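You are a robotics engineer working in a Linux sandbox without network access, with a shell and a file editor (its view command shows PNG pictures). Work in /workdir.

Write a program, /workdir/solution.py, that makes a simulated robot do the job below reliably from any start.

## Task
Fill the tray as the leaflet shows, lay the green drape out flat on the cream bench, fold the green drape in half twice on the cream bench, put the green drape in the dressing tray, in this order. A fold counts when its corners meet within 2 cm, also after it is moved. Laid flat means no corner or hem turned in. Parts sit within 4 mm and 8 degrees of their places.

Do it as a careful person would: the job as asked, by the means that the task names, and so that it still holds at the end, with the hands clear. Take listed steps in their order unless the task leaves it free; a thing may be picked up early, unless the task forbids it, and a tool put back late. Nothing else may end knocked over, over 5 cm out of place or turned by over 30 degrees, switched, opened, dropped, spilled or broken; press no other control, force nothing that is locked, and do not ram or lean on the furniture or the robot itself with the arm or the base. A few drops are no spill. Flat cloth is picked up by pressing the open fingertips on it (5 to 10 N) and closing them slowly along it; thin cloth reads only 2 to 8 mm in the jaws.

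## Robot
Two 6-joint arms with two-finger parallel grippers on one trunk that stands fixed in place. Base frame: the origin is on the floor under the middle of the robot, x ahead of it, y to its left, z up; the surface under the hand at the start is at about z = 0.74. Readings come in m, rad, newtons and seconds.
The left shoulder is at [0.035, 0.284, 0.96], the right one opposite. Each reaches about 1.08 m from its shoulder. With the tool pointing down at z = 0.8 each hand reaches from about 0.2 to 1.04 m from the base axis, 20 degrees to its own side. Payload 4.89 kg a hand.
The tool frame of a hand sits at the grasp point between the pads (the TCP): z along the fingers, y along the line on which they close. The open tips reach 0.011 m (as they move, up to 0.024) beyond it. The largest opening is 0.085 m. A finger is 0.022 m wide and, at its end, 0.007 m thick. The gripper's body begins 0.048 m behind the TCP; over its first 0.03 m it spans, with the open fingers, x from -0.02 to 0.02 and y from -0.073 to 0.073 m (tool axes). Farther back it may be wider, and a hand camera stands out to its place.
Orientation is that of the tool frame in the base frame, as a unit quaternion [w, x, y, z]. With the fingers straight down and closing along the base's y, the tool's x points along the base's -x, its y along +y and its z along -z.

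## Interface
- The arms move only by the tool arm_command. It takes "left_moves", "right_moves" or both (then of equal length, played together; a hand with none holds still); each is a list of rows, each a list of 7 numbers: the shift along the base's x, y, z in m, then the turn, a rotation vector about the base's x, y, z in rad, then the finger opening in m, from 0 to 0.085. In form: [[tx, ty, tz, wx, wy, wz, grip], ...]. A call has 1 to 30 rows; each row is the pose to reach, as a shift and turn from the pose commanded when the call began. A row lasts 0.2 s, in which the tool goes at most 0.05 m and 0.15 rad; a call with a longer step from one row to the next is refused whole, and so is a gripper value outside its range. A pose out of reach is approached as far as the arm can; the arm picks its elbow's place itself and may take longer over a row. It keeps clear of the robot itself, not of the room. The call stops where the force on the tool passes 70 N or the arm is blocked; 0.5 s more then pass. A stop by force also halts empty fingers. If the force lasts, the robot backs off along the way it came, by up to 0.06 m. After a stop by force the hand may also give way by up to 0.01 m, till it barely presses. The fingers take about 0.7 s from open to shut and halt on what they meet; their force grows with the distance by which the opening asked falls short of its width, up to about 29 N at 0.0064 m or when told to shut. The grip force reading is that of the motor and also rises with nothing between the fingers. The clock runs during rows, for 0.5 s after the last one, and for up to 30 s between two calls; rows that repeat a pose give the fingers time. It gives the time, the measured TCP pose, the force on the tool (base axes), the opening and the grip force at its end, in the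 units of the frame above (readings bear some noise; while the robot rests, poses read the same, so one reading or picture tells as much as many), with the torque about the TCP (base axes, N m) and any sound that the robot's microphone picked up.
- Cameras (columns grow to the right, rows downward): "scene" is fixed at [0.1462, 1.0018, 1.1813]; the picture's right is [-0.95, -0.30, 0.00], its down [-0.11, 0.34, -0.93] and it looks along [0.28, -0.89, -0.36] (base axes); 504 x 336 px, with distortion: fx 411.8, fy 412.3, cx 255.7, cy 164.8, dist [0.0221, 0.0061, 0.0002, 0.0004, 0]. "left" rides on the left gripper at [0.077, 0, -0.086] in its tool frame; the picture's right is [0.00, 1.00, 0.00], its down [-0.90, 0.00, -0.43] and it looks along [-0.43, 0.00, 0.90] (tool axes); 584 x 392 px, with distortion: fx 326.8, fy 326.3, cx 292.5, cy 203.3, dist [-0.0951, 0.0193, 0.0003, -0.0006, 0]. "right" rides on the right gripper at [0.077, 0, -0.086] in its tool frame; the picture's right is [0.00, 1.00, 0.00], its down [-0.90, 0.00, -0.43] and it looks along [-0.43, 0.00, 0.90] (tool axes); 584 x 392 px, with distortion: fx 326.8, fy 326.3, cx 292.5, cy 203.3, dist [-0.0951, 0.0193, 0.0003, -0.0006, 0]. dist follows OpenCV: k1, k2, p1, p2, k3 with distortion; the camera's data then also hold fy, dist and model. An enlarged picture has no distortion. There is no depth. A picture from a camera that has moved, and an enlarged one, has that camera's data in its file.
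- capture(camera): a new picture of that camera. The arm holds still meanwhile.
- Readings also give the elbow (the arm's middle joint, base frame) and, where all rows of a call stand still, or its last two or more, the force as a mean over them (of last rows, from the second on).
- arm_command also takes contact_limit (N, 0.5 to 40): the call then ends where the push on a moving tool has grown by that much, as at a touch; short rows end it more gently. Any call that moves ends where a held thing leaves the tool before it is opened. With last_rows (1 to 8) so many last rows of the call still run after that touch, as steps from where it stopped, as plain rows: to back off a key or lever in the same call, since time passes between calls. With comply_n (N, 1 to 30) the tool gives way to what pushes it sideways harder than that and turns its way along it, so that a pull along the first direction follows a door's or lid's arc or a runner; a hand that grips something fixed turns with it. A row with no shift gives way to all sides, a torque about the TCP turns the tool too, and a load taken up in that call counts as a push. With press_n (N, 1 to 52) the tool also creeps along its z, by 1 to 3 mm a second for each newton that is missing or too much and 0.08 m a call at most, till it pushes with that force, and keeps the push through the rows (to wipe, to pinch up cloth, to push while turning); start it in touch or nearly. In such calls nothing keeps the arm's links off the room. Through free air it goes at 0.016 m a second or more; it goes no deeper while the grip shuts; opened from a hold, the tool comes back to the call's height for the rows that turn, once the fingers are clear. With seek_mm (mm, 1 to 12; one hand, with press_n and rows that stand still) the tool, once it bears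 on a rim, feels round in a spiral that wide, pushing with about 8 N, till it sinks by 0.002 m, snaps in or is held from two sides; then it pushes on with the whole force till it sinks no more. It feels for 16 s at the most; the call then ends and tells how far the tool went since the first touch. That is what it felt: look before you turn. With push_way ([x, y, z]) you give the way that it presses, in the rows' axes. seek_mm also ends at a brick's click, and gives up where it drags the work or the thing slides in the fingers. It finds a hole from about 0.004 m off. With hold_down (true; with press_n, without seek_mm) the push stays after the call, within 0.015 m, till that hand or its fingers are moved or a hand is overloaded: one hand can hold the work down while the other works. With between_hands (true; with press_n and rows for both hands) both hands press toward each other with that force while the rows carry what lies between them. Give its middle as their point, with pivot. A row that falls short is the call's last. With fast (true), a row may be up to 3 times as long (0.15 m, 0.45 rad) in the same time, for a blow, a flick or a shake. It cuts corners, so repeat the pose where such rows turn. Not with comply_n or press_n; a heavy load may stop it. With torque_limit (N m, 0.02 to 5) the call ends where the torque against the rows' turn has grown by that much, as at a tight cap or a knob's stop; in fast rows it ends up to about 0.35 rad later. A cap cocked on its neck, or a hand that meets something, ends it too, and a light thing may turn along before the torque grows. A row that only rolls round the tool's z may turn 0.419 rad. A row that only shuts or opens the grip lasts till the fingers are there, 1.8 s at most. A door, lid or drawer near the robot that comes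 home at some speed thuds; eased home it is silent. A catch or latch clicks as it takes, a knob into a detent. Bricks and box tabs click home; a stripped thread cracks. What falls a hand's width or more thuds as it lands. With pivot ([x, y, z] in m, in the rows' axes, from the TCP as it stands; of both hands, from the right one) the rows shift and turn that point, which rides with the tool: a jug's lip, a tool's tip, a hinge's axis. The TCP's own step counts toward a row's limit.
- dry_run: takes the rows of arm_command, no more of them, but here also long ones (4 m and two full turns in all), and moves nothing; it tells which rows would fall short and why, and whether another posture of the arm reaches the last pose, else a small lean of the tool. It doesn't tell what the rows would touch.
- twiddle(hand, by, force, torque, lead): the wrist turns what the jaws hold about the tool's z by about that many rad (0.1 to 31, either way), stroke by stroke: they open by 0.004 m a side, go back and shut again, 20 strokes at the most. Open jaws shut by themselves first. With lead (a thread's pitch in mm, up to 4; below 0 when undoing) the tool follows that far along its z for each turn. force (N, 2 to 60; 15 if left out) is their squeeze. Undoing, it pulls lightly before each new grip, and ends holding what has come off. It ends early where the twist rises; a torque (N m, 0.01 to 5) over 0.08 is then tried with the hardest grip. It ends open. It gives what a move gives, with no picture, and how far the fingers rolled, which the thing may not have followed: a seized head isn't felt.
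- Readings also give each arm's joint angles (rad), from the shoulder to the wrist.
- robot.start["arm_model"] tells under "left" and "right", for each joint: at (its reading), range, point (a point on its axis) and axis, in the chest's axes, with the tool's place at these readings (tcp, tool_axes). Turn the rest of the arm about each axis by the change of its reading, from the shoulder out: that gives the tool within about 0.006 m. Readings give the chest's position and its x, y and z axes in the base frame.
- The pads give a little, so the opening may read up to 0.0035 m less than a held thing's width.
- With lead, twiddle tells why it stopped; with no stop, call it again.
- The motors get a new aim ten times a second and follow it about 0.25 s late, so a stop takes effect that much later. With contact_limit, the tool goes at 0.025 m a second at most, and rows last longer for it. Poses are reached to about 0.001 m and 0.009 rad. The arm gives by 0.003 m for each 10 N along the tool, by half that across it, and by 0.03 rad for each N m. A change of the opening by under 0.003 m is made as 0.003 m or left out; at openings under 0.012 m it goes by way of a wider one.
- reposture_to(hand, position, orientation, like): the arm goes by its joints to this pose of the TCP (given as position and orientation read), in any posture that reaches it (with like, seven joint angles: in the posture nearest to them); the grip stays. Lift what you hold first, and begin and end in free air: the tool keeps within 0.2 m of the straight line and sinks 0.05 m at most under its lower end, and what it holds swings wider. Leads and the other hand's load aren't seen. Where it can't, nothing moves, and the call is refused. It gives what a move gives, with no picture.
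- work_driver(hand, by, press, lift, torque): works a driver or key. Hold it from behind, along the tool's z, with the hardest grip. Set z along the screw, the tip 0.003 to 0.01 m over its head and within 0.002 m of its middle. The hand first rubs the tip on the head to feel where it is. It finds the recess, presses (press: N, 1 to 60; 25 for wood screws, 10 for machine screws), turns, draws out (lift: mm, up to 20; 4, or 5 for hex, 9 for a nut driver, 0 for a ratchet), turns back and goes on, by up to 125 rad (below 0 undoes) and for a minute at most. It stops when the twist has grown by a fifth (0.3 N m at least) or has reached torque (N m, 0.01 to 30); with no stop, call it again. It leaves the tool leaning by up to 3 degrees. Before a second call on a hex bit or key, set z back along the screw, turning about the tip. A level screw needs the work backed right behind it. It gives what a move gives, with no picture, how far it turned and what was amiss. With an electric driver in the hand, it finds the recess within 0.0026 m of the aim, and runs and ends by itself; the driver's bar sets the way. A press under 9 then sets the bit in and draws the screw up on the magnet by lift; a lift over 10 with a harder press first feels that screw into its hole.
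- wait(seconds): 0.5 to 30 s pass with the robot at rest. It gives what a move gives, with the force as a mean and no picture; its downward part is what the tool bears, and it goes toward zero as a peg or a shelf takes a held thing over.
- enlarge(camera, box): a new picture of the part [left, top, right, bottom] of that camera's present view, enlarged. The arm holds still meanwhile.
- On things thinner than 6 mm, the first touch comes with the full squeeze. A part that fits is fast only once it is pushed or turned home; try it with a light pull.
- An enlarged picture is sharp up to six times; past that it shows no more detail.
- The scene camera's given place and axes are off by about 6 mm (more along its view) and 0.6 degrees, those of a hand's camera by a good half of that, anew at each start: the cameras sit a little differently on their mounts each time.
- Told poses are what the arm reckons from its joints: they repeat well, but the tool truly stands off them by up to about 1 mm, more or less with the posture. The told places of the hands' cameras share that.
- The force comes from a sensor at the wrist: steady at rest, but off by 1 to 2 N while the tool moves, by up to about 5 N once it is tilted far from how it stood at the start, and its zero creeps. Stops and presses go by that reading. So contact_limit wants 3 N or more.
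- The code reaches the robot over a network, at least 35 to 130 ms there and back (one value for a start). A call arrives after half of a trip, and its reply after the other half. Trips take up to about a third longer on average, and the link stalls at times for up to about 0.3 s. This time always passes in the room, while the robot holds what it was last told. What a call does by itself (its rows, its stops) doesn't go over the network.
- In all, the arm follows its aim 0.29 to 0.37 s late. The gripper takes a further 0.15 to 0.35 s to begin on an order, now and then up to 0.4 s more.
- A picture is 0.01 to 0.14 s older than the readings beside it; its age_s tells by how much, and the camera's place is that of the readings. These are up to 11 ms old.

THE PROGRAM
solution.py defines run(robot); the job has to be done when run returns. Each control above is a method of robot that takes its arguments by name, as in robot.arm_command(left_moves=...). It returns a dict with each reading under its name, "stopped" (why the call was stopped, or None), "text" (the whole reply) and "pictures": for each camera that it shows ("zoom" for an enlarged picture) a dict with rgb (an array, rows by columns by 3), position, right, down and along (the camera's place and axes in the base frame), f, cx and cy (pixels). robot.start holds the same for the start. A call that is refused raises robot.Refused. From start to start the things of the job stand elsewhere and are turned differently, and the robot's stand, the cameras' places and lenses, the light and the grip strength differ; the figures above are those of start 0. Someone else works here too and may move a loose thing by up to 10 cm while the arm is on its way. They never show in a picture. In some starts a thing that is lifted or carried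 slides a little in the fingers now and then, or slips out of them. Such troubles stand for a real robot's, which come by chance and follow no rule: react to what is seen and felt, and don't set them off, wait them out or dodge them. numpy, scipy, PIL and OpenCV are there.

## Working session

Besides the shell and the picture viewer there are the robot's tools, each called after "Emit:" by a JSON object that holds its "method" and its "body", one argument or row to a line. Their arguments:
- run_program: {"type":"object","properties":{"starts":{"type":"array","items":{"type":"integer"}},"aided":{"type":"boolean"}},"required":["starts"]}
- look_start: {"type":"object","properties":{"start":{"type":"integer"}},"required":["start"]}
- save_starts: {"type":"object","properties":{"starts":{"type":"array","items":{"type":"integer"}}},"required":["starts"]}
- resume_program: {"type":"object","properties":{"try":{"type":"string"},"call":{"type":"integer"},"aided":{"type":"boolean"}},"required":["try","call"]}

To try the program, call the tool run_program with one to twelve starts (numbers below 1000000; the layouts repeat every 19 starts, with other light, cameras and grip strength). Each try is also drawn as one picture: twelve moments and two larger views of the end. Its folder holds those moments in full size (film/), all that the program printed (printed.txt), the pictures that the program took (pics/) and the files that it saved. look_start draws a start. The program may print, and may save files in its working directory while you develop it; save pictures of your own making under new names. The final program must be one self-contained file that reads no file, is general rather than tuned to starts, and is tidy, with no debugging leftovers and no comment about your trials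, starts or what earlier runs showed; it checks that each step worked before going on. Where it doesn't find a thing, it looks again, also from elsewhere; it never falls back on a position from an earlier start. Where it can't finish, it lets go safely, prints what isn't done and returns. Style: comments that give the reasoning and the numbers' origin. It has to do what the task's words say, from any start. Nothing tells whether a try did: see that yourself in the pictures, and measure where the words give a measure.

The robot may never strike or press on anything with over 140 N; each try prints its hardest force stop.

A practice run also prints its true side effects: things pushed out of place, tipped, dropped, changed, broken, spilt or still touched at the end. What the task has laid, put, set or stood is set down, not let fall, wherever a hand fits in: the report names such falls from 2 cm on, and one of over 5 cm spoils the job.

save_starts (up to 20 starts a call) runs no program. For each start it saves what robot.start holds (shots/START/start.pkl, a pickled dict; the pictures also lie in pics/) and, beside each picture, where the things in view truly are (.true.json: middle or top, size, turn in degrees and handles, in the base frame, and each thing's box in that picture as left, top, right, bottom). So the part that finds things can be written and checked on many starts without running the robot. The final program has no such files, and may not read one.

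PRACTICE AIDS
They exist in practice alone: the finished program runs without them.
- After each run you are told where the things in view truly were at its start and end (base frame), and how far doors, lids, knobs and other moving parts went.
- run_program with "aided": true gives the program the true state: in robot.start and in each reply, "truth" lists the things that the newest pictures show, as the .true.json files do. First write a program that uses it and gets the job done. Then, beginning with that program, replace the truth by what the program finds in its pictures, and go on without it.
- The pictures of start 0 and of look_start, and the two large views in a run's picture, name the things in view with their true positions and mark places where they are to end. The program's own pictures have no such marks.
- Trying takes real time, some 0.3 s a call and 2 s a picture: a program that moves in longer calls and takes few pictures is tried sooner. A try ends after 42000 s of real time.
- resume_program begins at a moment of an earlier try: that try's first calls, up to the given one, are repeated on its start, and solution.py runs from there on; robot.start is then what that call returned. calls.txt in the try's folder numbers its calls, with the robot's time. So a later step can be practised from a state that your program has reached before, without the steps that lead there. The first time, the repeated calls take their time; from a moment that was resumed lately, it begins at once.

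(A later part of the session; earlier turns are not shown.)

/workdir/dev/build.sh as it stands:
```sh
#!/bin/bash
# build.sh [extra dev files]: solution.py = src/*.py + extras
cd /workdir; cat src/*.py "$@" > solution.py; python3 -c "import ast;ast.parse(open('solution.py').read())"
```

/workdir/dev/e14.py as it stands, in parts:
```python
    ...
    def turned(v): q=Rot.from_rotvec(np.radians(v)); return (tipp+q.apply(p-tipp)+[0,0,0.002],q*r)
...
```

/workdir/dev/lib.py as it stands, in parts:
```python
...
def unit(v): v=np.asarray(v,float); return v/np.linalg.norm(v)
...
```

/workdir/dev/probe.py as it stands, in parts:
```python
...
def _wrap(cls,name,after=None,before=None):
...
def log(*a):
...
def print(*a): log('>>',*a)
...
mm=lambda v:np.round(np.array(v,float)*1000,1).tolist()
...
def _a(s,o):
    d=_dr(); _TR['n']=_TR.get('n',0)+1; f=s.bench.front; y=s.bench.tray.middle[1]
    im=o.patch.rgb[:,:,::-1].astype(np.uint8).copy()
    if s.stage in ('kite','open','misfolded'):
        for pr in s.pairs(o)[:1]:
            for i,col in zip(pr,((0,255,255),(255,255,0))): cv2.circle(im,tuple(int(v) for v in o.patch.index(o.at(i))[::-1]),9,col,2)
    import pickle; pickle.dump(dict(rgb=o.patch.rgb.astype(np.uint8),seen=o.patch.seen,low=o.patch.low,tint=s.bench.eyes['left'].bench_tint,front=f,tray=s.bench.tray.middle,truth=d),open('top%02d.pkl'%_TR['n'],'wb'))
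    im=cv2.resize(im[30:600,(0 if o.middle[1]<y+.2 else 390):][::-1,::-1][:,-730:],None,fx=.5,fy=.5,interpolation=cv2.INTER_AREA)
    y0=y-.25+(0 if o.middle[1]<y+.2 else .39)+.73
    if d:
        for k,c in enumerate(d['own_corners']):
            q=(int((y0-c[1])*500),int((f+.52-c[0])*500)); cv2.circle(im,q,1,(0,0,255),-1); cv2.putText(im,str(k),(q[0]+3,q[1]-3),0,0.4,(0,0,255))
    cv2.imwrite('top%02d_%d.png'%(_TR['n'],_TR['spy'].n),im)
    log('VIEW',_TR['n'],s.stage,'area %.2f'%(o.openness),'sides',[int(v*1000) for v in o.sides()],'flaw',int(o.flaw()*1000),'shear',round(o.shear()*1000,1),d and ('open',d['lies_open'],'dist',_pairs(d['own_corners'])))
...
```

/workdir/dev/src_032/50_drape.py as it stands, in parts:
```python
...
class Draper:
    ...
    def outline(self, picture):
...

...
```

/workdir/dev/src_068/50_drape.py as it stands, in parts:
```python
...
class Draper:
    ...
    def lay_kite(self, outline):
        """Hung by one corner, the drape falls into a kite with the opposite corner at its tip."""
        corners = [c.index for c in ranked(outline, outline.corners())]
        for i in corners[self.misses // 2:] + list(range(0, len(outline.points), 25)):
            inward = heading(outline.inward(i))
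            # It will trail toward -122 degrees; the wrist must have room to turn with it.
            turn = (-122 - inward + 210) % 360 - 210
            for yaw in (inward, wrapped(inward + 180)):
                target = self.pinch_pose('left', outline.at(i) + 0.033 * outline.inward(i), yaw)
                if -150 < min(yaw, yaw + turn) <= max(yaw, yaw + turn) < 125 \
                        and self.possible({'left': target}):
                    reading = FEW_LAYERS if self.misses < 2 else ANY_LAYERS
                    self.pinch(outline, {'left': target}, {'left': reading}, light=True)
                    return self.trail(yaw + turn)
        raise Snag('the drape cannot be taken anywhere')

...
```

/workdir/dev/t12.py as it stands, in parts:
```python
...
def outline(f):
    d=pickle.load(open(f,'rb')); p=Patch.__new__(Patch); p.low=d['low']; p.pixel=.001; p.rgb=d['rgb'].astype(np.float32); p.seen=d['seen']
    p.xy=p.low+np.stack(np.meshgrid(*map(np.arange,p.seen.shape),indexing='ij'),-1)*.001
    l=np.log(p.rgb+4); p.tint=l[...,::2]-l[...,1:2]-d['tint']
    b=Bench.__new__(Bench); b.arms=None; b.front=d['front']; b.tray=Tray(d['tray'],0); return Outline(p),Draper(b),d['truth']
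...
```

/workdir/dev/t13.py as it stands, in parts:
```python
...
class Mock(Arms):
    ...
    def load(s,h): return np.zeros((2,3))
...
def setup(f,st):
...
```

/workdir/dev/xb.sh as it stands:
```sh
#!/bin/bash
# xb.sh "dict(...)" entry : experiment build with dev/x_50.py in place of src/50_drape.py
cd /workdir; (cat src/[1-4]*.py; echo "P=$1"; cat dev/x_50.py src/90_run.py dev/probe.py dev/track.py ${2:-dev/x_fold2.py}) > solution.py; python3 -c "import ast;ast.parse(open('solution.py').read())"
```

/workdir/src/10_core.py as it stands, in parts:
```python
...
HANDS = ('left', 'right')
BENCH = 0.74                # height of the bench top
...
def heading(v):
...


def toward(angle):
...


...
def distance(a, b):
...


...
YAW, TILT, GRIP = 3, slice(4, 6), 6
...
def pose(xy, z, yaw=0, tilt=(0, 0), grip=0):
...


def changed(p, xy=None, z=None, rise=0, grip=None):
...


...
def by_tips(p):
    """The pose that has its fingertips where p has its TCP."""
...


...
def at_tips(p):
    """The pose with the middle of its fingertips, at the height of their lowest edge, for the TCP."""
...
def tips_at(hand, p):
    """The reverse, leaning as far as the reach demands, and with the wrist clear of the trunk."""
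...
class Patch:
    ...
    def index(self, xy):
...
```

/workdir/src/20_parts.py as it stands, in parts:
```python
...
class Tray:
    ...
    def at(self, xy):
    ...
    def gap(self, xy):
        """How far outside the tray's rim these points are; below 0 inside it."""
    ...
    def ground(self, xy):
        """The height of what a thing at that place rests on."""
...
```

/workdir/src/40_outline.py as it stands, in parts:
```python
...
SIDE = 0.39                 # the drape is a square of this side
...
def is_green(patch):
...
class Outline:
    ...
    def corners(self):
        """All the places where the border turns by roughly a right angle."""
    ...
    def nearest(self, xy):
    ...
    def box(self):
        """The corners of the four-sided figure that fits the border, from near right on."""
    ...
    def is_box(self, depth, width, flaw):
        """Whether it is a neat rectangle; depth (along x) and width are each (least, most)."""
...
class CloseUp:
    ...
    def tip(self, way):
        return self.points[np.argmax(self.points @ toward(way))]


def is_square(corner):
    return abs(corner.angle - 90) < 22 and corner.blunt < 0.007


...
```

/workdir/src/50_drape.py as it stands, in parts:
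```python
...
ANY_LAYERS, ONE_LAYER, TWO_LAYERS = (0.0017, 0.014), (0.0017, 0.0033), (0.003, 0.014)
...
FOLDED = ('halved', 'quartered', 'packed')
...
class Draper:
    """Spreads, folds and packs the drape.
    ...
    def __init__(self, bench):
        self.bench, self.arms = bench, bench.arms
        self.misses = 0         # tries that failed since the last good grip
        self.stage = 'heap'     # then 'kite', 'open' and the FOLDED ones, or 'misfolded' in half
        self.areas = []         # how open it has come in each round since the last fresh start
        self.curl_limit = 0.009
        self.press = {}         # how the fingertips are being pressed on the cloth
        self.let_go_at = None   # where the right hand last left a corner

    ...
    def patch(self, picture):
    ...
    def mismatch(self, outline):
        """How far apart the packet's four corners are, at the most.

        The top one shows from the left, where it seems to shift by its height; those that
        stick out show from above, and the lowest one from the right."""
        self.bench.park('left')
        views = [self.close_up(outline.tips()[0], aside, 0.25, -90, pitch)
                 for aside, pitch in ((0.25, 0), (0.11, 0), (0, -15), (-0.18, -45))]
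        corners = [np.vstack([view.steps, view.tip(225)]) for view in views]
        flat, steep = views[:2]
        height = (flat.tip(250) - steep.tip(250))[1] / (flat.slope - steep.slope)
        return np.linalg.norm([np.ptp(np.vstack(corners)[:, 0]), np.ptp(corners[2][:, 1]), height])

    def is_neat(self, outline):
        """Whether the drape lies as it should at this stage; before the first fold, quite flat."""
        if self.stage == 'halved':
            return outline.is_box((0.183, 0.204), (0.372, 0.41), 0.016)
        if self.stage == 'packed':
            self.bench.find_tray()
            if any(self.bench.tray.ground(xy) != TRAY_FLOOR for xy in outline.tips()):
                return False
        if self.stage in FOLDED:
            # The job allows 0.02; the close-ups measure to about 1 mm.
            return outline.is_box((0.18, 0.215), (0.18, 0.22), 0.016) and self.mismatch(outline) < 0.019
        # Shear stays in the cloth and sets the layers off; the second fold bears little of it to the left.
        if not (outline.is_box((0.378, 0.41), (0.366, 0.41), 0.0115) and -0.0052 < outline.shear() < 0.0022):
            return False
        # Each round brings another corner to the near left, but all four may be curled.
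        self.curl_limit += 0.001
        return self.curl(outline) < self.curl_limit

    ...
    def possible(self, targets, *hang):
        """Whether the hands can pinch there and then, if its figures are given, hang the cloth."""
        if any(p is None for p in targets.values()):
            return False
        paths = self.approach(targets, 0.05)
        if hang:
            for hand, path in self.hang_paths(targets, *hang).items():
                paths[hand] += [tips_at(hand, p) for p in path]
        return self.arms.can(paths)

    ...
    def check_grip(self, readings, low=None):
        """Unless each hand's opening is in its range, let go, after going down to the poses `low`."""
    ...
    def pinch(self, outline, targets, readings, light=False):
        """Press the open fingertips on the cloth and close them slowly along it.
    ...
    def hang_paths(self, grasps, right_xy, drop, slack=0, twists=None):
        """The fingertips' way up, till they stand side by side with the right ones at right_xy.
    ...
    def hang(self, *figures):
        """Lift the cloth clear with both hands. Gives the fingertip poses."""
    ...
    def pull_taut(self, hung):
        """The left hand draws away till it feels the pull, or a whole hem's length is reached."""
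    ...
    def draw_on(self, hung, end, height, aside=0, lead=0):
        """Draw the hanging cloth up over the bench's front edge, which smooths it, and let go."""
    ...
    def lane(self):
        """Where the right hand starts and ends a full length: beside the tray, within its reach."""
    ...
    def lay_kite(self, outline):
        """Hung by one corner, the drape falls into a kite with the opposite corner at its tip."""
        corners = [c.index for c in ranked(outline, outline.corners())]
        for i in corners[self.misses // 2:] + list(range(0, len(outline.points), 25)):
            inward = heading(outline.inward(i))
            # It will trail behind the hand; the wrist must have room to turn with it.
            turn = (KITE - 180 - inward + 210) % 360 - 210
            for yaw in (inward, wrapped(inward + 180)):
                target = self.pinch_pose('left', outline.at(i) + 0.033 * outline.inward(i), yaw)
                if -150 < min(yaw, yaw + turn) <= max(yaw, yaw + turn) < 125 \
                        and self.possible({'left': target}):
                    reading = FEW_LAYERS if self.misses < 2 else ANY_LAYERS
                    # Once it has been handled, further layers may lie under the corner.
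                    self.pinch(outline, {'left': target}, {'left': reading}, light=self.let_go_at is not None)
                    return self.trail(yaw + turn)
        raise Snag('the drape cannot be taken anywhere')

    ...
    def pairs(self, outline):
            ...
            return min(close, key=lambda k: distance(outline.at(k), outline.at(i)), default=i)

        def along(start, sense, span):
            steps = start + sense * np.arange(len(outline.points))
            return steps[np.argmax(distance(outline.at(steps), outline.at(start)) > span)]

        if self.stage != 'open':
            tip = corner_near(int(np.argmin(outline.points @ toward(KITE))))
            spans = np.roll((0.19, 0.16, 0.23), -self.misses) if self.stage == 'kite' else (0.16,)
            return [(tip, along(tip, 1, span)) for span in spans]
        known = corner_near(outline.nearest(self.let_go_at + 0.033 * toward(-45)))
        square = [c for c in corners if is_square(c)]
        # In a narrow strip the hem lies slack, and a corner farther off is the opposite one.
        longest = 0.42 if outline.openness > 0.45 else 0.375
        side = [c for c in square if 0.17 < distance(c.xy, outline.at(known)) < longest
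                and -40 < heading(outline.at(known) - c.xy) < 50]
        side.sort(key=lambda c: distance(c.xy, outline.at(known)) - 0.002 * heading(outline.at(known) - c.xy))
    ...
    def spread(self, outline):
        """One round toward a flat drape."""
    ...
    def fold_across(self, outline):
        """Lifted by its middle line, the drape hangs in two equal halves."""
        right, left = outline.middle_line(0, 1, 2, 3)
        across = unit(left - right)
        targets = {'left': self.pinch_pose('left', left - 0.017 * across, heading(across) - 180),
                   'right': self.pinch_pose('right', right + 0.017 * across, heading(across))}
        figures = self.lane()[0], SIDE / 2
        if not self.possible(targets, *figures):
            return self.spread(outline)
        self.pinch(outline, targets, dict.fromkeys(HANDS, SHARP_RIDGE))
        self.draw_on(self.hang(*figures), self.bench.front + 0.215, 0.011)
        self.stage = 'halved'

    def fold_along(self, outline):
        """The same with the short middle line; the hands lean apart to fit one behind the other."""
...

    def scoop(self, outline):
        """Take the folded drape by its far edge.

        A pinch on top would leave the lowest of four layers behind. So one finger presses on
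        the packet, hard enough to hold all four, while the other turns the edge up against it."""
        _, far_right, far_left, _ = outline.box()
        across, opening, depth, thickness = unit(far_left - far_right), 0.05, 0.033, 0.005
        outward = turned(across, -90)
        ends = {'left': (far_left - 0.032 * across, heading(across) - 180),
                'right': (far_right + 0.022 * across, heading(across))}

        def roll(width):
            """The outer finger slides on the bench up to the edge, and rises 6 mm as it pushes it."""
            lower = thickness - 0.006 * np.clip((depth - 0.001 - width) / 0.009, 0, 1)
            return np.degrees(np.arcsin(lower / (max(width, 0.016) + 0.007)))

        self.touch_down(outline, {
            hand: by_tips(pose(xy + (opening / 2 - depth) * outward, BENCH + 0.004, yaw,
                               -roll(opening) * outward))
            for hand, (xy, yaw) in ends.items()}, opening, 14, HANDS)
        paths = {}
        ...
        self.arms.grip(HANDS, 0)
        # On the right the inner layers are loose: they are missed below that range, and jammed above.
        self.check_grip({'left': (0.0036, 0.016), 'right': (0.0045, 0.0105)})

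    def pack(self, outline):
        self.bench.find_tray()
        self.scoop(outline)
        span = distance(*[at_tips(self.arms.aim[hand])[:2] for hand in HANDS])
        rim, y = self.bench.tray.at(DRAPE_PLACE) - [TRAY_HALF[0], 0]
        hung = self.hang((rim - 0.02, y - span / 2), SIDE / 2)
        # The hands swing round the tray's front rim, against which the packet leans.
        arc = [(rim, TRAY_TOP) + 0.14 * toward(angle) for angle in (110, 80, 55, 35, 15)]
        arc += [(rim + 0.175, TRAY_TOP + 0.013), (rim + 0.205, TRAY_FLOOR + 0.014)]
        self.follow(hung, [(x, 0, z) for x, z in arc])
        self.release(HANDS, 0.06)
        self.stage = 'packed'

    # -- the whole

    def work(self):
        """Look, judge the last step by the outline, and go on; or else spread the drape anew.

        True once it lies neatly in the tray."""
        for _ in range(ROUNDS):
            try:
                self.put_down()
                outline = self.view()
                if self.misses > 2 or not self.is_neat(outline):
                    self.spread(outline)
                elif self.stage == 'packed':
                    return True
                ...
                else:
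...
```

```bash
cd /workdir && python - <<'E'
p='src/50_drape.py'; s=open(p).read()
def R(a,b):
    global s
    assert s.count(a)==1,(s.count(a),a); s=s.replace(a,b)
# light first pinch again
R("""                    # Once it has been handled, further layers may lie under the corner.
                    self.pinch(outline, {'left': target}, {'left': reading}, light=self.let_go_at is not None)
""","""                    self.pinch(outline, {'left': target}, {'left': reading}, light=True)
""")
# hands apart
R("""            for hand, path in self.hang_paths(targets, *hang).items():
                paths[hand] += [tips_at(hand, p) for p in path]
""","""            hanging = self.hang_paths(targets, *hang)
            # A dry run lets the hands rub; at the height of their cameras they need 0.15 between them.
            if distance(*[path[-1][:2] - 0.11 * np.radians(path[-1][TILT]) for path in hanging.values()]) < 0.15:
                return False
            for hand, path in hanging.items():
                paths[hand] += [tips_at(hand, p) for p in path]
""")
R("np.roll((0.19, 0.16, 0.23), -self.misses)","np.roll((0.19, 0.23, 0.21), -self.misses)")
# gap estimate
R("""        flat, steep = views[:2]
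        height = (flat.tip(250) - steep.tip(250))[1] / (flat.slope - steep.slope)
        return np.linalg.norm([np.ptp(np.vstack(corners)[:, 0]), np.ptp(corners[2][:, 1]), height])
""","""        x, (flat, steep) = np.vstack(corners)[:, 0], views[:2]
        # The hem may arch behind the corners, so its height is taken no farther back than they lie.
        height = (flat.rightmost(x.max()) - steep.rightmost(x.max())) / (flat.slope - steep.slope)
        return np.linalg.norm([np.ptp(x), np.ptp(corners[2][:, 1]), height])
""")
R("""            # The job allows 0.02; the close-ups measure to about 1 mm.
            return outline.is_box((0.18, 0.215), (0.18, 0.22), 0.016) and self.mismatch(outline) < 0.019
""","""            # The job allows 0.02, but an inner corner may hide a few mm behind the others.
            return outline.is_box((0.18, 0.215), (0.18, 0.22), 0.016) and self.mismatch(outline) < 0.0172
""")
a=s.index("    def scoop(self"); b=s.index("        def roll(width):")
s=s[:a]+'''    def scoop(self, outline):
        """Take the folded drape by its far edge.

        A pinch on top would leave the lowest of four layers behind. So one finger presses on
        the packet, hard enough to hold all four, while the other turns the edge up against it."""
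        _, far_right, far_left, _ = outline.box()
        across, halved = unit(far_left - far_right), self.stage == 'halved'
        # After a miss it bites deeper, for the inner fold lies some way behind the outer one.
        depth, thickness = 0.033 + 0.003 * min(self.misses, 2), 0.0025 if halved else 0.005
        outward, opening = turned(across, -90), depth + 0.014
        ends = {'left': (outline.at(outline.nearest(far_left - 0.032 * across)), heading(across) - 180),
                'right': (outline.at(outline.nearest(far_right + 0.022 * across)), heading(across))}

'''+s[b:]
R("hand: by_tips(pose(xy + (opening / 2 - depth) * outward, BENCH + 0.004, yaw,",
  "hand: by_tips(pose(xy + (opening / 2 - depth) * outward, self.bench.tray.ground(xy) + 0.004, yaw,")
R("""        # On the right the inner layers are loose: they are missed below that range, and jammed above.
        self.check_grip({'left': (0.0036, 0.016), 'right': (0.0045, 0.0105)})
""","""        # On the right the inner layers are loose: they are missed below that range, and jammed above.
        readings = {'left': (0.0036, 0.016), 'right': (0.0055 if self.misses < 2 else 0.004, 0.0105)}
        # Opening, the inner finger would push the packet toward the bench's edge.
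        clear = {hand: changed(p, p[:2] + 0.01 * outward, rise=0.007) for hand, p in self.arms.aim.items()}
        self.check_grip(dict.fromkeys(HANDS, ANY_LAYERS) if halved else readings, clear)

    def can_mend(self, outline):
        \"\"\"Whether it is still folded as often as it should be, and a finger fits behind its fold.\"\"\"
        if self.stage not in FOLDED or self.stage in self.mended:
            return False
        if self.stage == 'packed' and self.bench.tray.gap(outline.box()[1:3]).max() > -0.033:
            return False
        return abs(outline.openness - (0.48 if self.stage == 'halved' else 0.25)) < 0.06

    def mend(self, outline):
        \"\"\"Hang it by its last fold once more: that takes out ridges and settles the layers.\"\"\"
        stage = self.stage
        if stage == 'packed':
            self.pack(outline)
        else:
            self.scoop(outline)
            hung = self.hang(self.lane()[0], SIDE / 2)
            if stage == 'halved':
                self.pull_taut(hung)
            self.draw_on(hung, self.bench.front + 0.21, 0.014)
        self.stage, self.mended = stage, self.mended + [stage]
""")
R("""        self.stage = 'halved'
""","""        self.stage, self.mended = 'halved', []
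""")
R("""        self.curl_limit = 0.009
""","""        self.mended = []        # the stages at which the present folds have been laid anew
        self.curl_limit = 0.009
""")
R("""                if self.misses > 2 or not self.is_neat(outline):
                    self.spread(outline)
""","""                if self.misses > 3:
                    self.spread(outline)
                elif not self.is_neat(outline):
                    (self.mend if self.can_mend(outline) else self.spread)(outline)
""")
open(p,'w').write(s)
p='src/40_outline.py'; s=open(p).read()
R("""        return self.points[np.argmax(self.points @ toward(way))]
""","""        return self.points[np.argmax(self.points @ toward(way))]

    def rightmost(self, x):
        \"\"\"The least y of the border up to about that x.\"\"\"
        return self.points[self.points[:, 0] < max(x, self.points[:, 0].min()) + 0.001, 1].min()
""")
open(p,'w').write(s)
E
sed -n 1,60p src/20_parts.py
```

```text
# ---------------------------------------------------------------- the tray and the parts

# Colours as (tint, spread), with the bench at tint 0.
STEEL = (-0.08, 0.26), (0.25, 0.18)
INSERT_BLUE = (-0.41, 0.70), (0.18, 0.14)
CAP_BLUE = (-0.62, 0.72), (0.32, 0.25)
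CAP_YELLOW = (0.15, -1.2), (0.22, 0.65)
CAP_RED = (0.95, 0.05), (0.45, 0.25)

# The tray is 0.27 by 0.40 and 0.022 high, with a floor 0.004 thick. Places in it are taken
# from its middle: the insert fills its right third, and the drape goes beside that.
TRAY_HALF = np.array([0.135, 0.2])
TRAY_TOP, TRAY_FLOOR = BENCH + 0.022, BENCH + 0.004
INSERT_MIDDLE, INSERT_SIZE = np.array([0, -0.135]), np.array([0.262, 0.122])
DRAPE_PLACE = np.array([0, 0.06])

# A part is recognised by its top: the colour, radius and depth of its cap, or a pot's inside.
# `grasp` is the TCP's height over its foot: the pads take the straight wall near the top.
Part = namedtuple('Part', 'name colour top_radius top_depth radius height grasp hole')
PARTS = [       # in the leaflet's order, each with the hole that the leaflet gives it
    Part('first gallipot', STEEL, 0.0255, 0, 0.025, 0.040, 0.042, (-0.008, -0.112)),
    Part('second gallipot', STEEL, 0.0255, 0, 0.025, 0.040, 0.042, (-0.088, -0.112)),
    Part('iodine vial', CAP_YELLOW, 0.011, 0.012, 0.016, 0.078, 0.055, (0.082, -0.105)),
    Part('spirit vial', CAP_BLUE, 0.011, 0.012, 0.016, 0.078, 0.055, (0.082, -0.165)),
    Part('suture tube', CAP_RED, 0.013, 0.012, 0.013, 0.077, 0.055, (-0.048, -0.172)),
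]
HOLES = np.array([part.hole for part in PARTS])
HOVER = BENCH + 0.135       # a TCP at this height has its fingertips 35 mm over the vials


class Tray:
    def __init__(self, middle, yaw):
        self.middle, self.yaw = middle, yaw

    def at(self, xy):
        return self.middle + turned(xy, self.yaw)

    def gap(self, xy):
        """How far outside the tray's rim these points are; below 0 inside it."""
        return np.max(np.abs(turned(xy - self.middle, -self.yaw)) - TRAY_HALF, -1)

    def ground(self, xy):
        """The height of what a thing at that place rests on."""
        if self.gap(xy) > 0:
            return BENCH
        on_insert = turned(xy - self.middle, -self.yaw)[1] < INSERT_MIDDLE[1] + INSERT_SIZE[1] / 2
        return TRAY_TOP if on_insert else TRAY_FLOOR


def find_insert(picture):
    """The tray's place to some 5 mm, from the outline of its blue insert."""
    patch = Patch(picture, (0.3, -0.75), (1.15, 0.1), TRAY_TOP, 0.002)
    mask = cv2.morphologyEx((patch.like(INSERT_BLUE) > 0.3).astype(np.uint8), cv2.MORPH_CLOSE,
                            np.ones((3, 3)))
    for outline in patch.outlines(mask)[:4]:
        middle, size, angle = cv2.minAreaRect(outline.astype(np.float32))
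        if np.abs(sorted(size, reverse=True) - INSERT_SIZE).max() < 0.025:
            yaw = (angle + (90 if size[0] > size[1] else 0)) % 180 - 90
```

```bash
cd /workdir && python - <<'E'
p='src/50_drape.py'; s=open(p).read()
def R(a,b):
    global s
    assert s.count(a)==1,(s.count(a),a); s=s.replace(a,b)
a=s.index("    def can_mend(self"); b=s.index("    def pack(self")
s=s[:a]+'''    def can_mend(self, outline):
        """Whether it lies on the bench, folded as often as it should be, and is not mended yet."""
        share = {'halved': 0.48, 'quartered': 0.25}.get(self.stage)
        return share and self.stage not in self.mended and abs(outline.openness - share) < 0.06

    def mend(self, outline):
        """Hang it by its last fold once more: that takes out ridges and settles the layers."""
        stage = self.stage
        self.scoop(outline)
        hung = self.hang(self.lane()[0], SIDE / 2)
        if stage == 'halved':
            self.pull_taut(hung)
        self.draw_on(hung, self.bench.front + 0.21, 0.014)
        self.stage, self.mended = stage, self.mended + [stage]

'''+s[b:]
R("self.bench.tray.ground(xy) + 0.004, yaw,","BENCH + 0.004, yaw,")
open(p,'w').write(s)
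E
cat > dev/batchE.py <<'E'


ROUNDS=26
def _a(s,r,robot):
    _TR['force']=[['halved'],['quartered'],['halved'],['quartered'],[]][int(np.random.default_rng(int(abs(robot.start['right_position'][0])*1e5)).integers(5))]
_wrap(Bench,'__init__',_a)
_neat=Draper.is_neat
def _n(s,o):
    r=_neat(s,o)
    if r and s.stage in _TR['force'] and s.can_mend(o):
        log('>> FORCED'); return False
    return r
Draper.is_neat=_n
_wrap(Draper,'mend',lambda s,r,o:(_TR.update(force=[]),log('>> mended')))
E
python - <<'E'
import re
p='/workdir/dev/probe.py'; s=open(p).read()
s=s.replace("import pickle; pickle.dump(dict(rgb=o.patch.rgb.astype(np.uint8),","import pickle,gzip; pickle.dump(dict(rgb=(o.patch.rgb*cv2.dilate(is_green(o.patch).astype(np.uint8),np.ones((31,31)))[...,None]+(1-cv2.dilate(is_green(o.patch).astype(np.uint8),np.ones((31,31))))[...,None]*np.median(o.patch.rgb[o.patch.seen&~is_green(o.patch)],0)).astype(np.uint8),").replace("open('top%02d.pkl'%_TR['n'],'wb')","gzip.open('top%02d.pkl'%_TR['n'],'wb',1)")
open(p,'w').write(s)
p='/workdir/dev/t12.py'; s=open(p).read()
s=s.replace("d=pickle.load(open(f,'rb')); p=Patch","import gzip; d=pickle.load((gzip.open if open(f,'rb').read(2)==b'\\x1f\\x8b' else open)(f,'rb')); p=Patch"); open(p,'w').write(s)
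E
python - <<'E'
exec(open('/workdir/dev/t13.py').read().rsplit("if __name__",1)[0])
for f,st in (('runs/070_start186/top08.pkl','halved'),('runs/070_start182/top12.pkl','quartered'),('runs/070_start184/top11.pkl','quartered')):
    o,D=setup(f,st); Mock.width=lambda s,h:.007; T=D.touch_down
    def td(o,t,*a): print({h:(at_tips(p)[:3].round(3).tolist(),p[3:6].round(1).tolist()) for h,p in t.items()},a); T(o,t,*a)
    D.touch_down=td; print(D.can_mend(o),o.box().round(3).tolist()); D.mend(o); print(D.stage,D.mended,D.can_mend(o),D.arms.rows)
Mock.width=lambda s,h:.0025
for f,st in (('runs/070_start186/top09.pkl','misfolded'),('runs/070_start182/top04.pkl','kite'),('runs/070_start184/top05.pkl','kite')):
    o,D=setup(f,st); P=D.pinch
    def pin(outline,t,r,light=False): print('   ',{h:(at_tips(p)[:2].round(3).tolist(),p[3:6].round().tolist()) for h,p in t.items()},r,light); P(outline,t,r,light)
    D.pinch=pin; D.spread(o); print(D.stage)
o,D=setup('runs/070_start186/top07.pkl','halved'); Mock.width=lambda s,h:.004; D.fold_along(o); print(D.stage)
E
dev/build.sh dev/probe.py dev/track.py dev/batchE.py; du -sh runs/* | sort -h | tail -3; df -h /workdir | tail -1; nproc
```

```text
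True [[0.537, 0.119], [0.73, 0.129], [0.739, 0.482], [0.55, 0.507]]
{'left': ([0.739, 0.448, 0.744], [-91.5, -2.7, 0.1]), 'right': ([0.732, 0.152, 0.744], [88.5, -2.7, 0.1])} (0.047, 14, ('left', 'right'))
halved ['halved'] False 96
True [[0.387, -0.056], [0.586, -0.06], [0.588, 0.128], [0.392, 0.145]]
{'left': ([0.578, 0.096, 0.744], [-90.5, -5.3, 0.0]), 'right': ([0.577, -0.038, 0.744], [89.5, -5.3, 0.0])} (0.047, 14, ('left', 'right'))
quartered ['quartered'] False 83
True [[0.496, 0.032], [0.692, 0.041], [0.689, 0.227], [0.49, 0.232]]
{'left': ([0.681, 0.194, 0.744], [-89.0, -5.3, -0.1]), 'right': ([0.682, 0.063, 0.744], [91.0, -5.3, -0.1])} (0.047, 14, ('left', 'right'))
quartered ['quartered'] False 84
    {'right': ([0.583, 0.154], [1.0, 22.0, 0.0]), 'left': ([0.694, 0.157], [1.0, -22.0, -0.0])} {'left': (0.0017, 0.014), 'right': (0.0017, 0.0033)} True
open
    {'right': ([0.611, 0.115], [-1.0, 22.0, -0.0]), 'left': ([0.689, 0.208], [-1.0, -22.0, 0.0])} {'left': (0.0017, 0.0048), 'right': (0.0017, 0.014)} True
open
    {'right': ([0.681, 0.2], [31.0, 10.0, 6.0]), 'left': ([0.793, 0.285], [31.0, -10.0, -6.0])} {'left': (0.0017, 0.0048), 'right': (0.0017, 0.014)} True
open
quartered
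117M	runs/051_start113
117M	runs/070_start182
118M	runs/051_start120
/dev/vda        252G  7.3G   74G   9% /
2
```

```bash
cd /workdir && rm -f runs/03[0-9]_*/top*.pkl runs/04*/top*.pkl runs/05*/*.pkl; rm -rf dev/src_071 && cp -r src dev/src_071
```

```text
(no output)
```

Emit:
{"method": "run_program", "body": {
  "starts": [198,199,201,202,204,205,206,208,210,212,214,216],
  "aided": true
}}

```text
start 198: the program ran to its end; ended at 1594 s after 823 calls; force stops 0; side effects: none; picture: runs/071_start198/film.png
truly, at the start (base frame, m): steel gallipot middle [0.563, 0.042, 0.76], turned 68.0 degrees; steel gallipot middle [0.539, -0.19, 0.76], turned 112.0 degrees; small iodine vial middle [0.552, -0.042, 0.779], turned -107.0 degrees; small spirit vial middle [0.534, -0.306, 0.779], turned 164.0 degrees; capped suture tube middle [0.499, -0.391, 0.778], turned -130.0 degrees; green drape middle [0.751, 0.179, 0.759], its own corners [[0.721, 0.19, 0.741], [0.663, 0.083, 0.741], [0.805, 0.194, 0.741], [0.801, 0.321, 0.741]], 26% lying open; cream bench top [0.823, 0.021, 0.74], turned -90.0 degrees; dressing tray top [0.723, -0.164, 0.744], turned -90.0 degrees; dressing tray middle [0.723, -0.224, 0.751], turned -90.0 degrees
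truly, at the end (base frame, m): steel gallipot middle [0.714, -0.335, 0.764], turned 69.0 degrees; steel gallipot middle [0.634, -0.335, 0.764], turned 112.0 degrees; small iodine vial middle [0.805, -0.33, 0.783], turned -107.0 degrees; small spirit vial middle [0.805, -0.389, 0.783], turned 134.0 degrees; capped suture tube middle [0.675, -0.396, 0.782], turned -129.0 degrees; green drape middle [0.681, 0.211, 0.742], its own corners [[0.855, 0.29, 0.741], [0.883, 0.034, 0.741], [0.494, 0.012, 0.741], [0.489, 0.395, 0.745]], 87% lying open; cream bench top [0.823, 0.021, 0.74], turned -90.0 degrees; dressing tray top [0.723, -0.164, 0.744], turned -90.0 degrees; dressing tray middle [0.723, -0.224, 0.751], turned -90.0 degrees; folded teal scrub top middle [0.678, 0.856, 0.769], turned -89.0 degrees

start 199: the program ran to its end; ended at 1463 s after 784 calls; force stops 0; side effects: none; picture: runs/071_start199/film.png
truly, at the start (base frame, m): steel gallipot middle [0.55, 0.109, 0.76], turned 178.0 degrees; steel gallipot middle [0.506, -0.066, 0.76], turned -47.0 degrees; small iodine vial middle [0.53, -0.286, 0.779], turned -87.0 degrees; small spirit vial middle [0.524, -0.367, 0.779], turned -137.0 degrees; capped suture tube middle [0.471, -0.181, 0.778], turned 142.0 degrees; green drape middle [0.792, 0.314, 0.759], its own corners [[0.761, 0.328, 0.741], [0.665, 0.262, 0.741], [0.854, 0.296, 0.742], [0.937, 0.405, 0.749]], 25% lying open; cream bench top [0.823, 0.071, 0.74], turned -90.0 degrees; dressing tray top [0.723, -0.114, 0.744], turned -90.0 degrees; dressing tray middle [0.723, -0.174, 0.751], turned -90.0 degrees
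truly, at the end (base frame, m): steel gallipot middle [0.635, -0.286, 0.764], turned 178.0 degrees; steel gallipot middle [0.714, -0.286, 0.764], turned -47.0 degrees; small iodine vial middle [0.804, -0.278, 0.783], turned -117.0 degrees; small spirit vial middle [0.804, -0.34, 0.783], turned -137.0 degrees; capped suture tube middle [0.675, -0.346, 0.782], turned 141.0 degrees; green drape middle [0.77, 0.419, 0.757], its own corners [[0.753, 0.215, 0.741], [0.835, 0.534, 0.741], [0.766, 0.387, 0.741], [0.654, 0.428, 0.746]], 22% lying open; cream bench top [0.823, 0.071, 0.74], turned -90.0 degrees; dressing tray middle [0.723, -0.174, 0.751], turned -90.0 degrees

start 201: the program ran to its end; ended at 1467 s after 740 calls; force stops 0; side effects: none; picture: runs/071_start201/film.png
truly, at the start (base frame, m): steel gallipot middle [0.431, -0.102, 0.76], turned 106.0 degrees; steel gallipot middle [0.43, -0.22, 0.76], turned -153.0 degrees; small iodine vial middle [0.491, -0.577, 0.779], turned 115.0 degrees; small spirit vial middle [0.488, 0.017, 0.779], turned 5.0 degrees; capped suture tube middle [0.44, -0.325, 0.778], turned 85.0 degrees; green drape middle [0.611, 0.233, 0.762], its own corners [[0.576, 0.243, 0.741], [0.535, 0.129, 0.741], [0.673, 0.241, 0.741], [0.669, 0.36, 0.746]], 25% lying open; cream bench top [0.723, -0.079, 0.74], turned -90.0 degrees; dressing tray top [0.623, -0.264, 0.744], turned -90.0 degrees; dressing tray middle [0.623, -0.324, 0.751], turned -90.0 degrees; leaflet middle [0.919, -0.354, 0.873], turned -94.0 degrees
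truly, at the end (base frame, m): steel gallipot middle [0.534, -0.436, 0.764], turned 106.0 degrees; steel gallipot middle [0.615, -0.436, 0.764], turned -153.0 degrees; small iodine vial middle [0.704, -0.429, 0.783], turned 55.0 degrees; small spirit vial middle [0.705, -0.489, 0.783], turned 5.0 degrees; capped suture tube middle [0.576, -0.496, 0.782], turned 84.0 degrees; green drape middle [0.579, 0.121, 0.741], its own corners [[0.775, 0.314, 0.741], [0.76, -0.053, 0.741], [0.383, -0.077, 0.743], [0.389, 0.317, 0.748]], 98% lying open; cream bench top [0.723, -0.079, 0.74], turned -90.0 degrees; dressing tray top [0.623, -0.264, 0.744], turned -90.0 degrees; dressing tray middle [0.623, -0.324, 0.751], turned -90.0 degrees; folded teal scrub top middle [0.578, 0.756, 0.769], turned -89.0 degrees

start 202: the program ran to its end; ended at 1522 s after 816 calls; force stops 0; side effects: none; picture: runs/071_start202/film.png
truly, at the start (base frame, m): steel gallipot middle [0.572, 0.138, 0.76], turned -59.0 degrees; steel gallipot middle [0.498, -0.043, 0.76], turned -148.0 degrees; small iodine vial middle [0.508, -0.358, 0.779], turned -26.0 degrees; small spirit vial middle [0.541, -0.259, 0.779], turned 47.0 degrees; capped suture tube middle [0.535, -0.203, 0.778], turned 141.0 degrees; green drape middle [0.768, 0.276, 0.759], its own corners [[0.731, 0.294, 0.741], [0.702, 0.167, 0.741], [0.809, 0.306, 0.741], [0.783, 0.422, 0.743]], 25% lying open; cream bench top [0.823, 0.021, 0.74], turned -90.0 degrees; dressing tray top [0.723, -0.164, 0.744], turned -90.0 degrees; dressing tray middle [0.723, -0.224, 0.751], turned -90.0 degrees
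truly, at the end (base frame, m): steel gallipot middle [0.715, -0.336, 0.764], turned -59.0 degrees; steel gallipot middle [0.635, -0.336, 0.764], turned -148.0 degrees; small iodine vial middle [0.805, -0.329, 0.783], turned -26.0 degrees; small spirit vial middle [0.805, -0.39, 0.783], turned 79.0 degrees; capped suture tube middle [0.675, -0.396, 0.782], turned 137.0 degrees; green drape middle [0.721, 0.21, 0.744], its own corners [[0.832, 0.385, 0.744], [0.552, 0.415, 0.743], [0.531, 0.023, 0.745], [0.875, 0.038, 0.76]], 79% lying open; cream bench top [0.823, 0.021, 0.74], turned -90.0 degrees; dressing tray middle [0.723, -0.224, 0.751], turned -90.0 degrees; folded teal scrub top middle [0.678, 0.856, 0.769], turned -89.0 degrees

start 204: the program ran to its end; ended at 1616 s after 855 calls; force stops 0; side effects: none; picture: runs/071_start204/film.png
truly, at the start (base frame, m): steel gallipot middle [0.555, 0.014, 0.76], turned -87.0 degrees; steel gallipot middle [0.534, -0.113, 0.76], turned -171.0 degrees; small iodine vial middle [0.59, -0.22, 0.779], turned -134.0 degrees; small spirit vial middle [0.581, -0.381, 0.779], turned 108.0 degrees; capped suture tube middle [0.671, -0.559, 0.778], turned 95.0 degrees; green drape middle [0.774, 0.186, 0.759], its own corners [[0.744, 0.192, 0.741], [0.673, 0.105, 0.741], [0.831, 0.192, 0.741], [0.82, 0.318, 0.741]], 24% lying open; cream bench top [0.873, -0.079, 0.74], turned -90.0 degrees; dressing tray top [0.773, -0.264, 0.744], turned -90.0 degrees; dressing tray middle [0.773, -0.324, 0.751], turned -90.0 degrees
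truly, at the end (base frame, m): steel gallipot middle [0.767, -0.438, 0.764], turned -87.0 degrees; steel gallipot middle [0.687, -0.437, 0.764], turned -174.0 degrees; small iodine vial middle [0.857, -0.43, 0.783], turned -135.0 degrees; small spirit vial middle [0.857, -0.49, 0.783], turned 108.0 degrees; capped suture tube middle [0.725, -0.496, 0.782], turned 4.0 degrees; green drape middle [0.82, 0.266, 0.754], its own corners [[0.75, 0.077, 0.743], [0.802, 0.301, 0.765], [0.943, 0.343, 0.741], [0.658, 0.147, 0.741]], 29% lying open; cream bench top [0.873, -0.079, 0.74], turned -90.0 degrees; dressing tray top [0.775, -0.265, 0.744], turned -90.0 degrees; folded teal scrub top middle [0.728, 0.756, 0.769], turned -89.0 degrees; dressing tray middle [0.775, -0.325, 0.751], turned -90.0 degrees; folded teal scrub top middle [0.724, 0.746, 0.749], turned -91.0 degrees

start 205: the program ran to its end; ended at 1471 s after 773 calls; force stops 0; side effects: none; picture: runs/071_start205/film.png
truly, at the start (base frame, m): steel gallipot middle [0.661, 0.134, 0.76], turned 99.0 degrees; steel gallipot middle [0.571, 0.036, 0.76], turned -15.0 degrees; small iodine vial middle [0.643, -0.364, 0.779], turned -12.0 degrees; small spirit vial middle [0.548, -0.232, 0.779], turned -40.0 degrees; capped suture tube middle [0.521, -0.031, 0.778], turned -88.0 degrees; green drape middle [0.714, 0.385, 0.759], its own corners [[0.682, 0.391, 0.741], [0.645, 0.272, 0.741], [0.753, 0.401, 0.741], [0.783, 0.532, 0.75]], 25% lying open; cream bench top [0.873, 0.121, 0.74], turned -90.0 degrees; dressing tray top [0.773, -0.064, 0.744], turned -90.0 degrees; dressing tray middle [0.773, -0.124, 0.751], turned -90.0 degrees
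truly, at the end (base frame, m): steel gallipot middle [0.764, -0.236, 0.764], turned 39.0 degrees; steel gallipot middle [0.684, -0.236, 0.764], turned -15.0 degrees; small iodine vial middle [0.854, -0.229, 0.783], turned -72.0 degrees; small spirit vial middle [0.854, -0.288, 0.783], turned -40.0 degrees; capped suture tube middle [0.725, -0.296, 0.782], turned -83.0 degrees; green drape middle [0.78, 0.282, 0.749], its own corners [[0.587, 0.441, 0.751], [0.668, 0.326, 0.741], [0.901, 0.088, 0.741], [0.67, 0.242, 0.755]], 36% lying open; cream bench top [0.873, 0.121, 0.74], turned -90.0 degrees; dressing tray top [0.773, -0.064, 0.744], turned -90.0 degrees; dressing tray middle [0.773, -0.124, 0.751], turned -90.0 degrees

start 206: the program ran to its end; ended at 1576 s after 824 calls; force stops 0; side effects: none; picture: runs/071_start206/film.png
truly, at the start (base frame, m): steel gallipot middle [0.604, 0.097, 0.76], turned 107.0 degrees; steel gallipot middle [0.539, -0.127, 0.76], turned 37.0 degrees; small iodine vial middle [0.591, -0.233, 0.779], turned 74.0 degrees; small spirit vial middle [0.592, -0.327, 0.779], turned 146.0 degrees; capped suture tube middle [0.558, -0.425, 0.778], turned 32.0 degrees; green drape middle [0.796, 0.28, 0.759], its own corners [[0.767, 0.298, 0.741], [0.683, 0.207, 0.741], [0.845, 0.278, 0.741], [0.877, 0.404, 0.741]], 25% lying open; cream bench top [0.873, 0.021, 0.74], turned -90.0 degrees; dressing tray top [0.773, -0.164, 0.744], turned -90.0 degrees; dressing tray middle [0.773, -0.224, 0.751], turned -90.0 degrees
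truly, at the end (base frame, m): steel gallipot middle [0.765, -0.338, 0.764], turned 106.0 degrees; steel gallipot middle [0.685, -0.337, 0.764], turned 37.0 degrees; small iodine vial middle [0.854, -0.33, 0.783], turned 103.0 degrees; small spirit vial middle [0.855, -0.39, 0.783], turned 146.0 degrees; capped suture tube middle [0.725, -0.396, 0.782], turned 32.0 degrees; green drape middle [0.815, 0.233, 0.747], its own corners [[0.627, 0.236, 0.745], [0.642, 0.388, 0.741], [0.814, 0.136, 0.741], [0.935, 0.053, 0.741]], 42% lying open; cream bench top [0.873, 0.021, 0.74], turned -90.0 degrees; dressing tray top [0.773, -0.164, 0.744], turned -90.0 degrees; dressing tray middle [0.773, -0.224, 0.751], turned -90.0 degrees

start 208: the program ran to its end; ended at 1248 s after 646 calls; force stops 0; side effects: none; picture: runs/071_start208/film.png
truly, at the start (base frame, m): steel gallipot middle [0.48, -0.016, 0.76], turned 55.0 degrees; steel gallipot middle [0.481, -0.232, 0.76], turned -99.0 degrees; small iodine vial middle [0.424, -0.434, 0.779], turned 113.0 degrees; small spirit vial middle [0.465, -0.313, 0.779], turned 127.0 degrees; capped suture tube middle [0.457, -0.531, 0.778], turned 26.0 degrees; green drape middle [0.729, 0.156, 0.757], its own corners [[0.701, 0.182, 0.741], [0.603, 0.114, 0.741], [0.78, 0.139, 0.741], [0.832, 0.289, 0.747]], 30% lying open; cream bench top [0.773, -0.079, 0.74], turned -90.0 degrees; dressing tray top [0.673, -0.264, 0.744], turned -90.0 degrees; dressing tray middle [0.673, -0.324, 0.751], turned -90.0 degrees
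truly, at the end (base frame, m): steel gallipot middle [0.585, -0.435, 0.764], turned 48.0 degrees; steel gallipot middle [0.665, -0.435, 0.764], turned -129.0 degrees; small iodine vial middle [0.756, -0.429, 0.783], turned 116.0 degrees; small spirit vial middle [0.756, -0.488, 0.783], turned 127.0 degrees; capped suture tube middle [0.626, -0.495, 0.782], turned 26.0 degrees; green drape middle [0.674, -0.252, 0.748], its own corners [[0.568, -0.336, 0.751], [0.569, -0.336, 0.746], [0.573, -0.338, 0.745], [0.583, -0.337, 0.751]], 26% lying open; cream bench top [0.773, -0.079, 0.74], turned -90.0 degrees; dressing tray top [0.673, -0.264, 0.744], turned -90.0 degrees; dressing tray middle [0.673, -0.324, 0.751], turned -90.0 degrees; folded teal scrub top middle [0.628, 0.756, 0.769], turned -89.0 degrees; folded teal scrub top middle [0.624, 0.746, 0.749], turned -91.0 degrees

start 210: the program ran to its end; ended at 1514 s after 761 calls; force stops 0; side effects: none; picture: runs/071_start210/film.png
truly, at the start (base frame, m): steel gallipot middle [0.472, -0.16, 0.76], turned 6.0 degrees; steel gallipot middle [0.632, -0.009, 0.76], turned 158.0 degrees; small iodine vial middle [0.533, -0.578, 0.779], turned 17.0 degrees; small spirit vial middle [0.481, -0.363, 0.779], turned 121.0 degrees; capped suture tube middle [0.463, -0.49, 0.778], turned -35.0 degrees; green drape middle [0.678, 0.186, 0.757], its own corners [[0.643, 0.194, 0.741], [0.578, 0.095, 0.741], [0.752, 0.19, 0.741], [0.732, 0.348, 0.741]], 30% lying open; cream bench top [0.773, -0.079, 0.74], turned -90.0 degrees; dressing tray top [0.673, -0.264, 0.744], turned -90.0 degrees; dressing tray middle [0.673, -0.324, 0.751], turned -90.0 degrees
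truly, at the end (base frame, m): steel gallipot middle [0.664, -0.435, 0.764], turned 5.0 degrees; steel gallipot middle [0.584, -0.436, 0.764], turned 158.0 degrees; small iodine vial middle [0.755, -0.428, 0.783], turned -13.0 degrees; small spirit vial middle [0.755, -0.488, 0.783], turned 119.0 degrees; capped suture tube middle [0.625, -0.496, 0.782], turned -27.0 degrees; green drape middle [0.632, 0.125, 0.741], its own corners [[0.82, -0.072, 0.747], [0.832, 0.308, 0.743], [0.441, 0.326, 0.744], [0.439, -0.063, 0.752]], 98% lying open; cream bench top [0.773, -0.079, 0.74], turned -90.0 degrees; dressing tray top [0.673, -0.264, 0.744], turned -90.0 degrees; dressing tray middle [0.673, -0.324, 0.751], turned -90.0 degrees; folded teal scrub top middle [0.628, 0.756, 0.769], turned -89.0 degrees; folded teal scrub top middle [0.624, 0.746, 0.749], turned -91.0 degrees

start 212: the program ran to its end; ended at 940 s after 503 calls; force stops 0; side effects: none; picture: runs/071_start212/film.png
truly, at the start (base frame, m): steel gallipot middle [0.468, -0.236, 0.76], turned 76.0 degrees; steel gallipot middle [0.518, 0.091, 0.76], turned -18.0 degrees; small iodine vial middle [0.459, -0.097, 0.779], turned -156.0 degrees; small spirit vial middle [0.445, -0.309, 0.779], turned -91.0 degrees; capped suture tube middle [0.445, -0.388, 0.778], turned 128.0 degrees; green drape middle [0.756, 0.19, 0.758], its own corners [[0.719, 0.195, 0.741], [0.669, 0.096, 0.741], [0.821, 0.205, 0.744], [0.828, 0.335, 0.749]], 24% lying open; cream bench top [0.773, -0.029, 0.74], turned -90.0 degrees; dressing tray top [0.673, -0.214, 0.744], turned -90.0 degrees; dressing tray middle [0.673, -0.274, 0.751], turned -90.0 degrees; leaflet middle [0.97, -0.286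, 0.873], turned -92.0 degrees
truly, at the end (base frame, m): steel gallipot middle [0.586, -0.387, 0.764], turned 102.0 degrees; steel gallipot middle [0.665, -0.387, 0.764], turned -19.0 degrees; small iodine vial middle [0.755, -0.38, 0.783], turned -153.0 degrees; small spirit vial middle [0.755, -0.44, 0.783], turned -152.0 degrees; capped suture tube middle [0.626, -0.446, 0.782], turned 128.0 degrees; green drape middle [0.677, -0.211, 0.748], its own corners [[0.583, -0.313, 0.745], [0.589, -0.292, 0.752], [0.576, -0.293, 0.75], [0.58, -0.31, 0.75]], 26% lying open; dressing tray top [0.673, -0.214, 0.744], turned -90.0 degrees; dressing tray middle [0.673, -0.274, 0.751], turned -90.0 degrees; leaflet middle [0.97, -0.286, 0.873], turned -92.0 degrees
CRASH Refused('row 1 steps farther than a row can; nothing moved')

start 214: the program ran to its end; ended at 1473 s after 756 calls; force stops 1, the hardest at 102 N; side effects: none; picture: runs/071_start214/film.png
truly, at the start (base frame, m): steel gallipot middle [0.686, 0.054, 0.76], turned 71.0 degrees; steel gallipot middle [0.778, 0.012, 0.76], turned -133.0 degrees; small iodine vial middle [0.606, -0.401, 0.779], turned -44.0 degrees; small spirit vial middle [0.585, -0.138, 0.779], turned 14.0 degrees; capped suture tube middle [0.58, -0.229, 0.778], turned -174.0 degrees; green drape middle [0.86, 0.192, 0.759], its own corners [[0.828, 0.191, 0.741], [0.78, 0.088, 0.741], [0.897, 0.2, 0.741], [0.899, 0.336, 0.741]], 24% lying open; cream bench top [0.923, -0.029, 0.74], turned -90.0 degrees; dressing tray top [0.823, -0.214, 0.744], turned -90.0 degrees; dressing tray middle [0.823, -0.274, 0.751], turned -90.0 degrees
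truly, at the end (base frame, m): steel gallipot middle [0.815, -0.385, 0.764], turned 71.0 degrees; steel gallipot middle [0.735, -0.386, 0.764], turned -132.0 degrees; small iodine vial middle [0.905, -0.378, 0.783], turned -45.0 degrees; small spirit vial middle [0.905, -0.439, 0.783], turned -16.0 degrees; capped suture tube middle [0.776, -0.446, 0.782], turned -171.0 degrees; green drape middle [0.857, 0.293, 0.748], its own corners [[0.708, 0.098, 0.741], [0.771, 0.263, 0.783], [0.986, 0.527, 0.741], [0.854, 0.23, 0.743]], 35% lying open; cream bench top [0.923, -0.029, 0.74], turned -90.0 degrees; dressing tray top [0.823, -0.214, 0.744], turned -90.0 degrees; dressing tray middle [0.823, -0.274, 0.751], turned -90.0 degrees

start 216: the program ran to its end; ended at 1453 s after 732 calls; force stops 0; side effects: none; picture: runs/071_start216/film.png
truly, at the start (base frame, m): steel gallipot middle [0.612, 0.103, 0.76], turned -48.0 degrees; steel gallipot middle [0.642, 0.018, 0.76], turned -84.0 degrees; small iodine vial middle [0.625, -0.15, 0.779], turned -102.0 degrees; small spirit vial middle [0.6, -0.312, 0.779], turned -147.0 degrees; capped suture tube middle [0.594, -0.23, 0.778], turned 150.0 degrees; green drape middle [0.828, 0.314, 0.758], its own corners [[0.8, 0.34, 0.741], [0.72, 0.244, 0.741], [0.877, 0.313, 0.741], [0.908, 0.449, 0.741]], 26% lying open; cream bench top [0.923, 0.071, 0.74], turned -90.0 degrees; dressing tray top [0.823, -0.114, 0.744], turned -90.0 degrees; dressing tray middle [0.823, -0.174, 0.751], turned -90.0 degrees
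truly, at the end (base frame, m): steel gallipot middle [0.734, -0.286, 0.764], turned -51.0 degrees; steel gallipot middle [0.814, -0.286, 0.764], turned -54.0 degrees; small iodine vial middle [0.905, -0.279, 0.783], turned -132.0 degrees; small spirit vial middle [0.905, -0.338, 0.783], turned -117.0 degrees; capped suture tube middle [0.776, -0.346, 0.782], turned 150.0 degrees; green drape middle [0.754, 0.234, 0.741], its own corners [[0.942, 0.428, 0.741], [0.558, 0.42, 0.751], [0.567, 0.029, 0.741], [0.958, 0.055, 0.743]], 98% lying open; cream bench top [0.923, 0.071, 0.74], turned -90.0 degrees; dressing tray top [0.823, -0.114, 0.744], turned -90.0 degrees; dressing tray middle [0.823, -0.174, 0.751], turned -90.0 degrees
```

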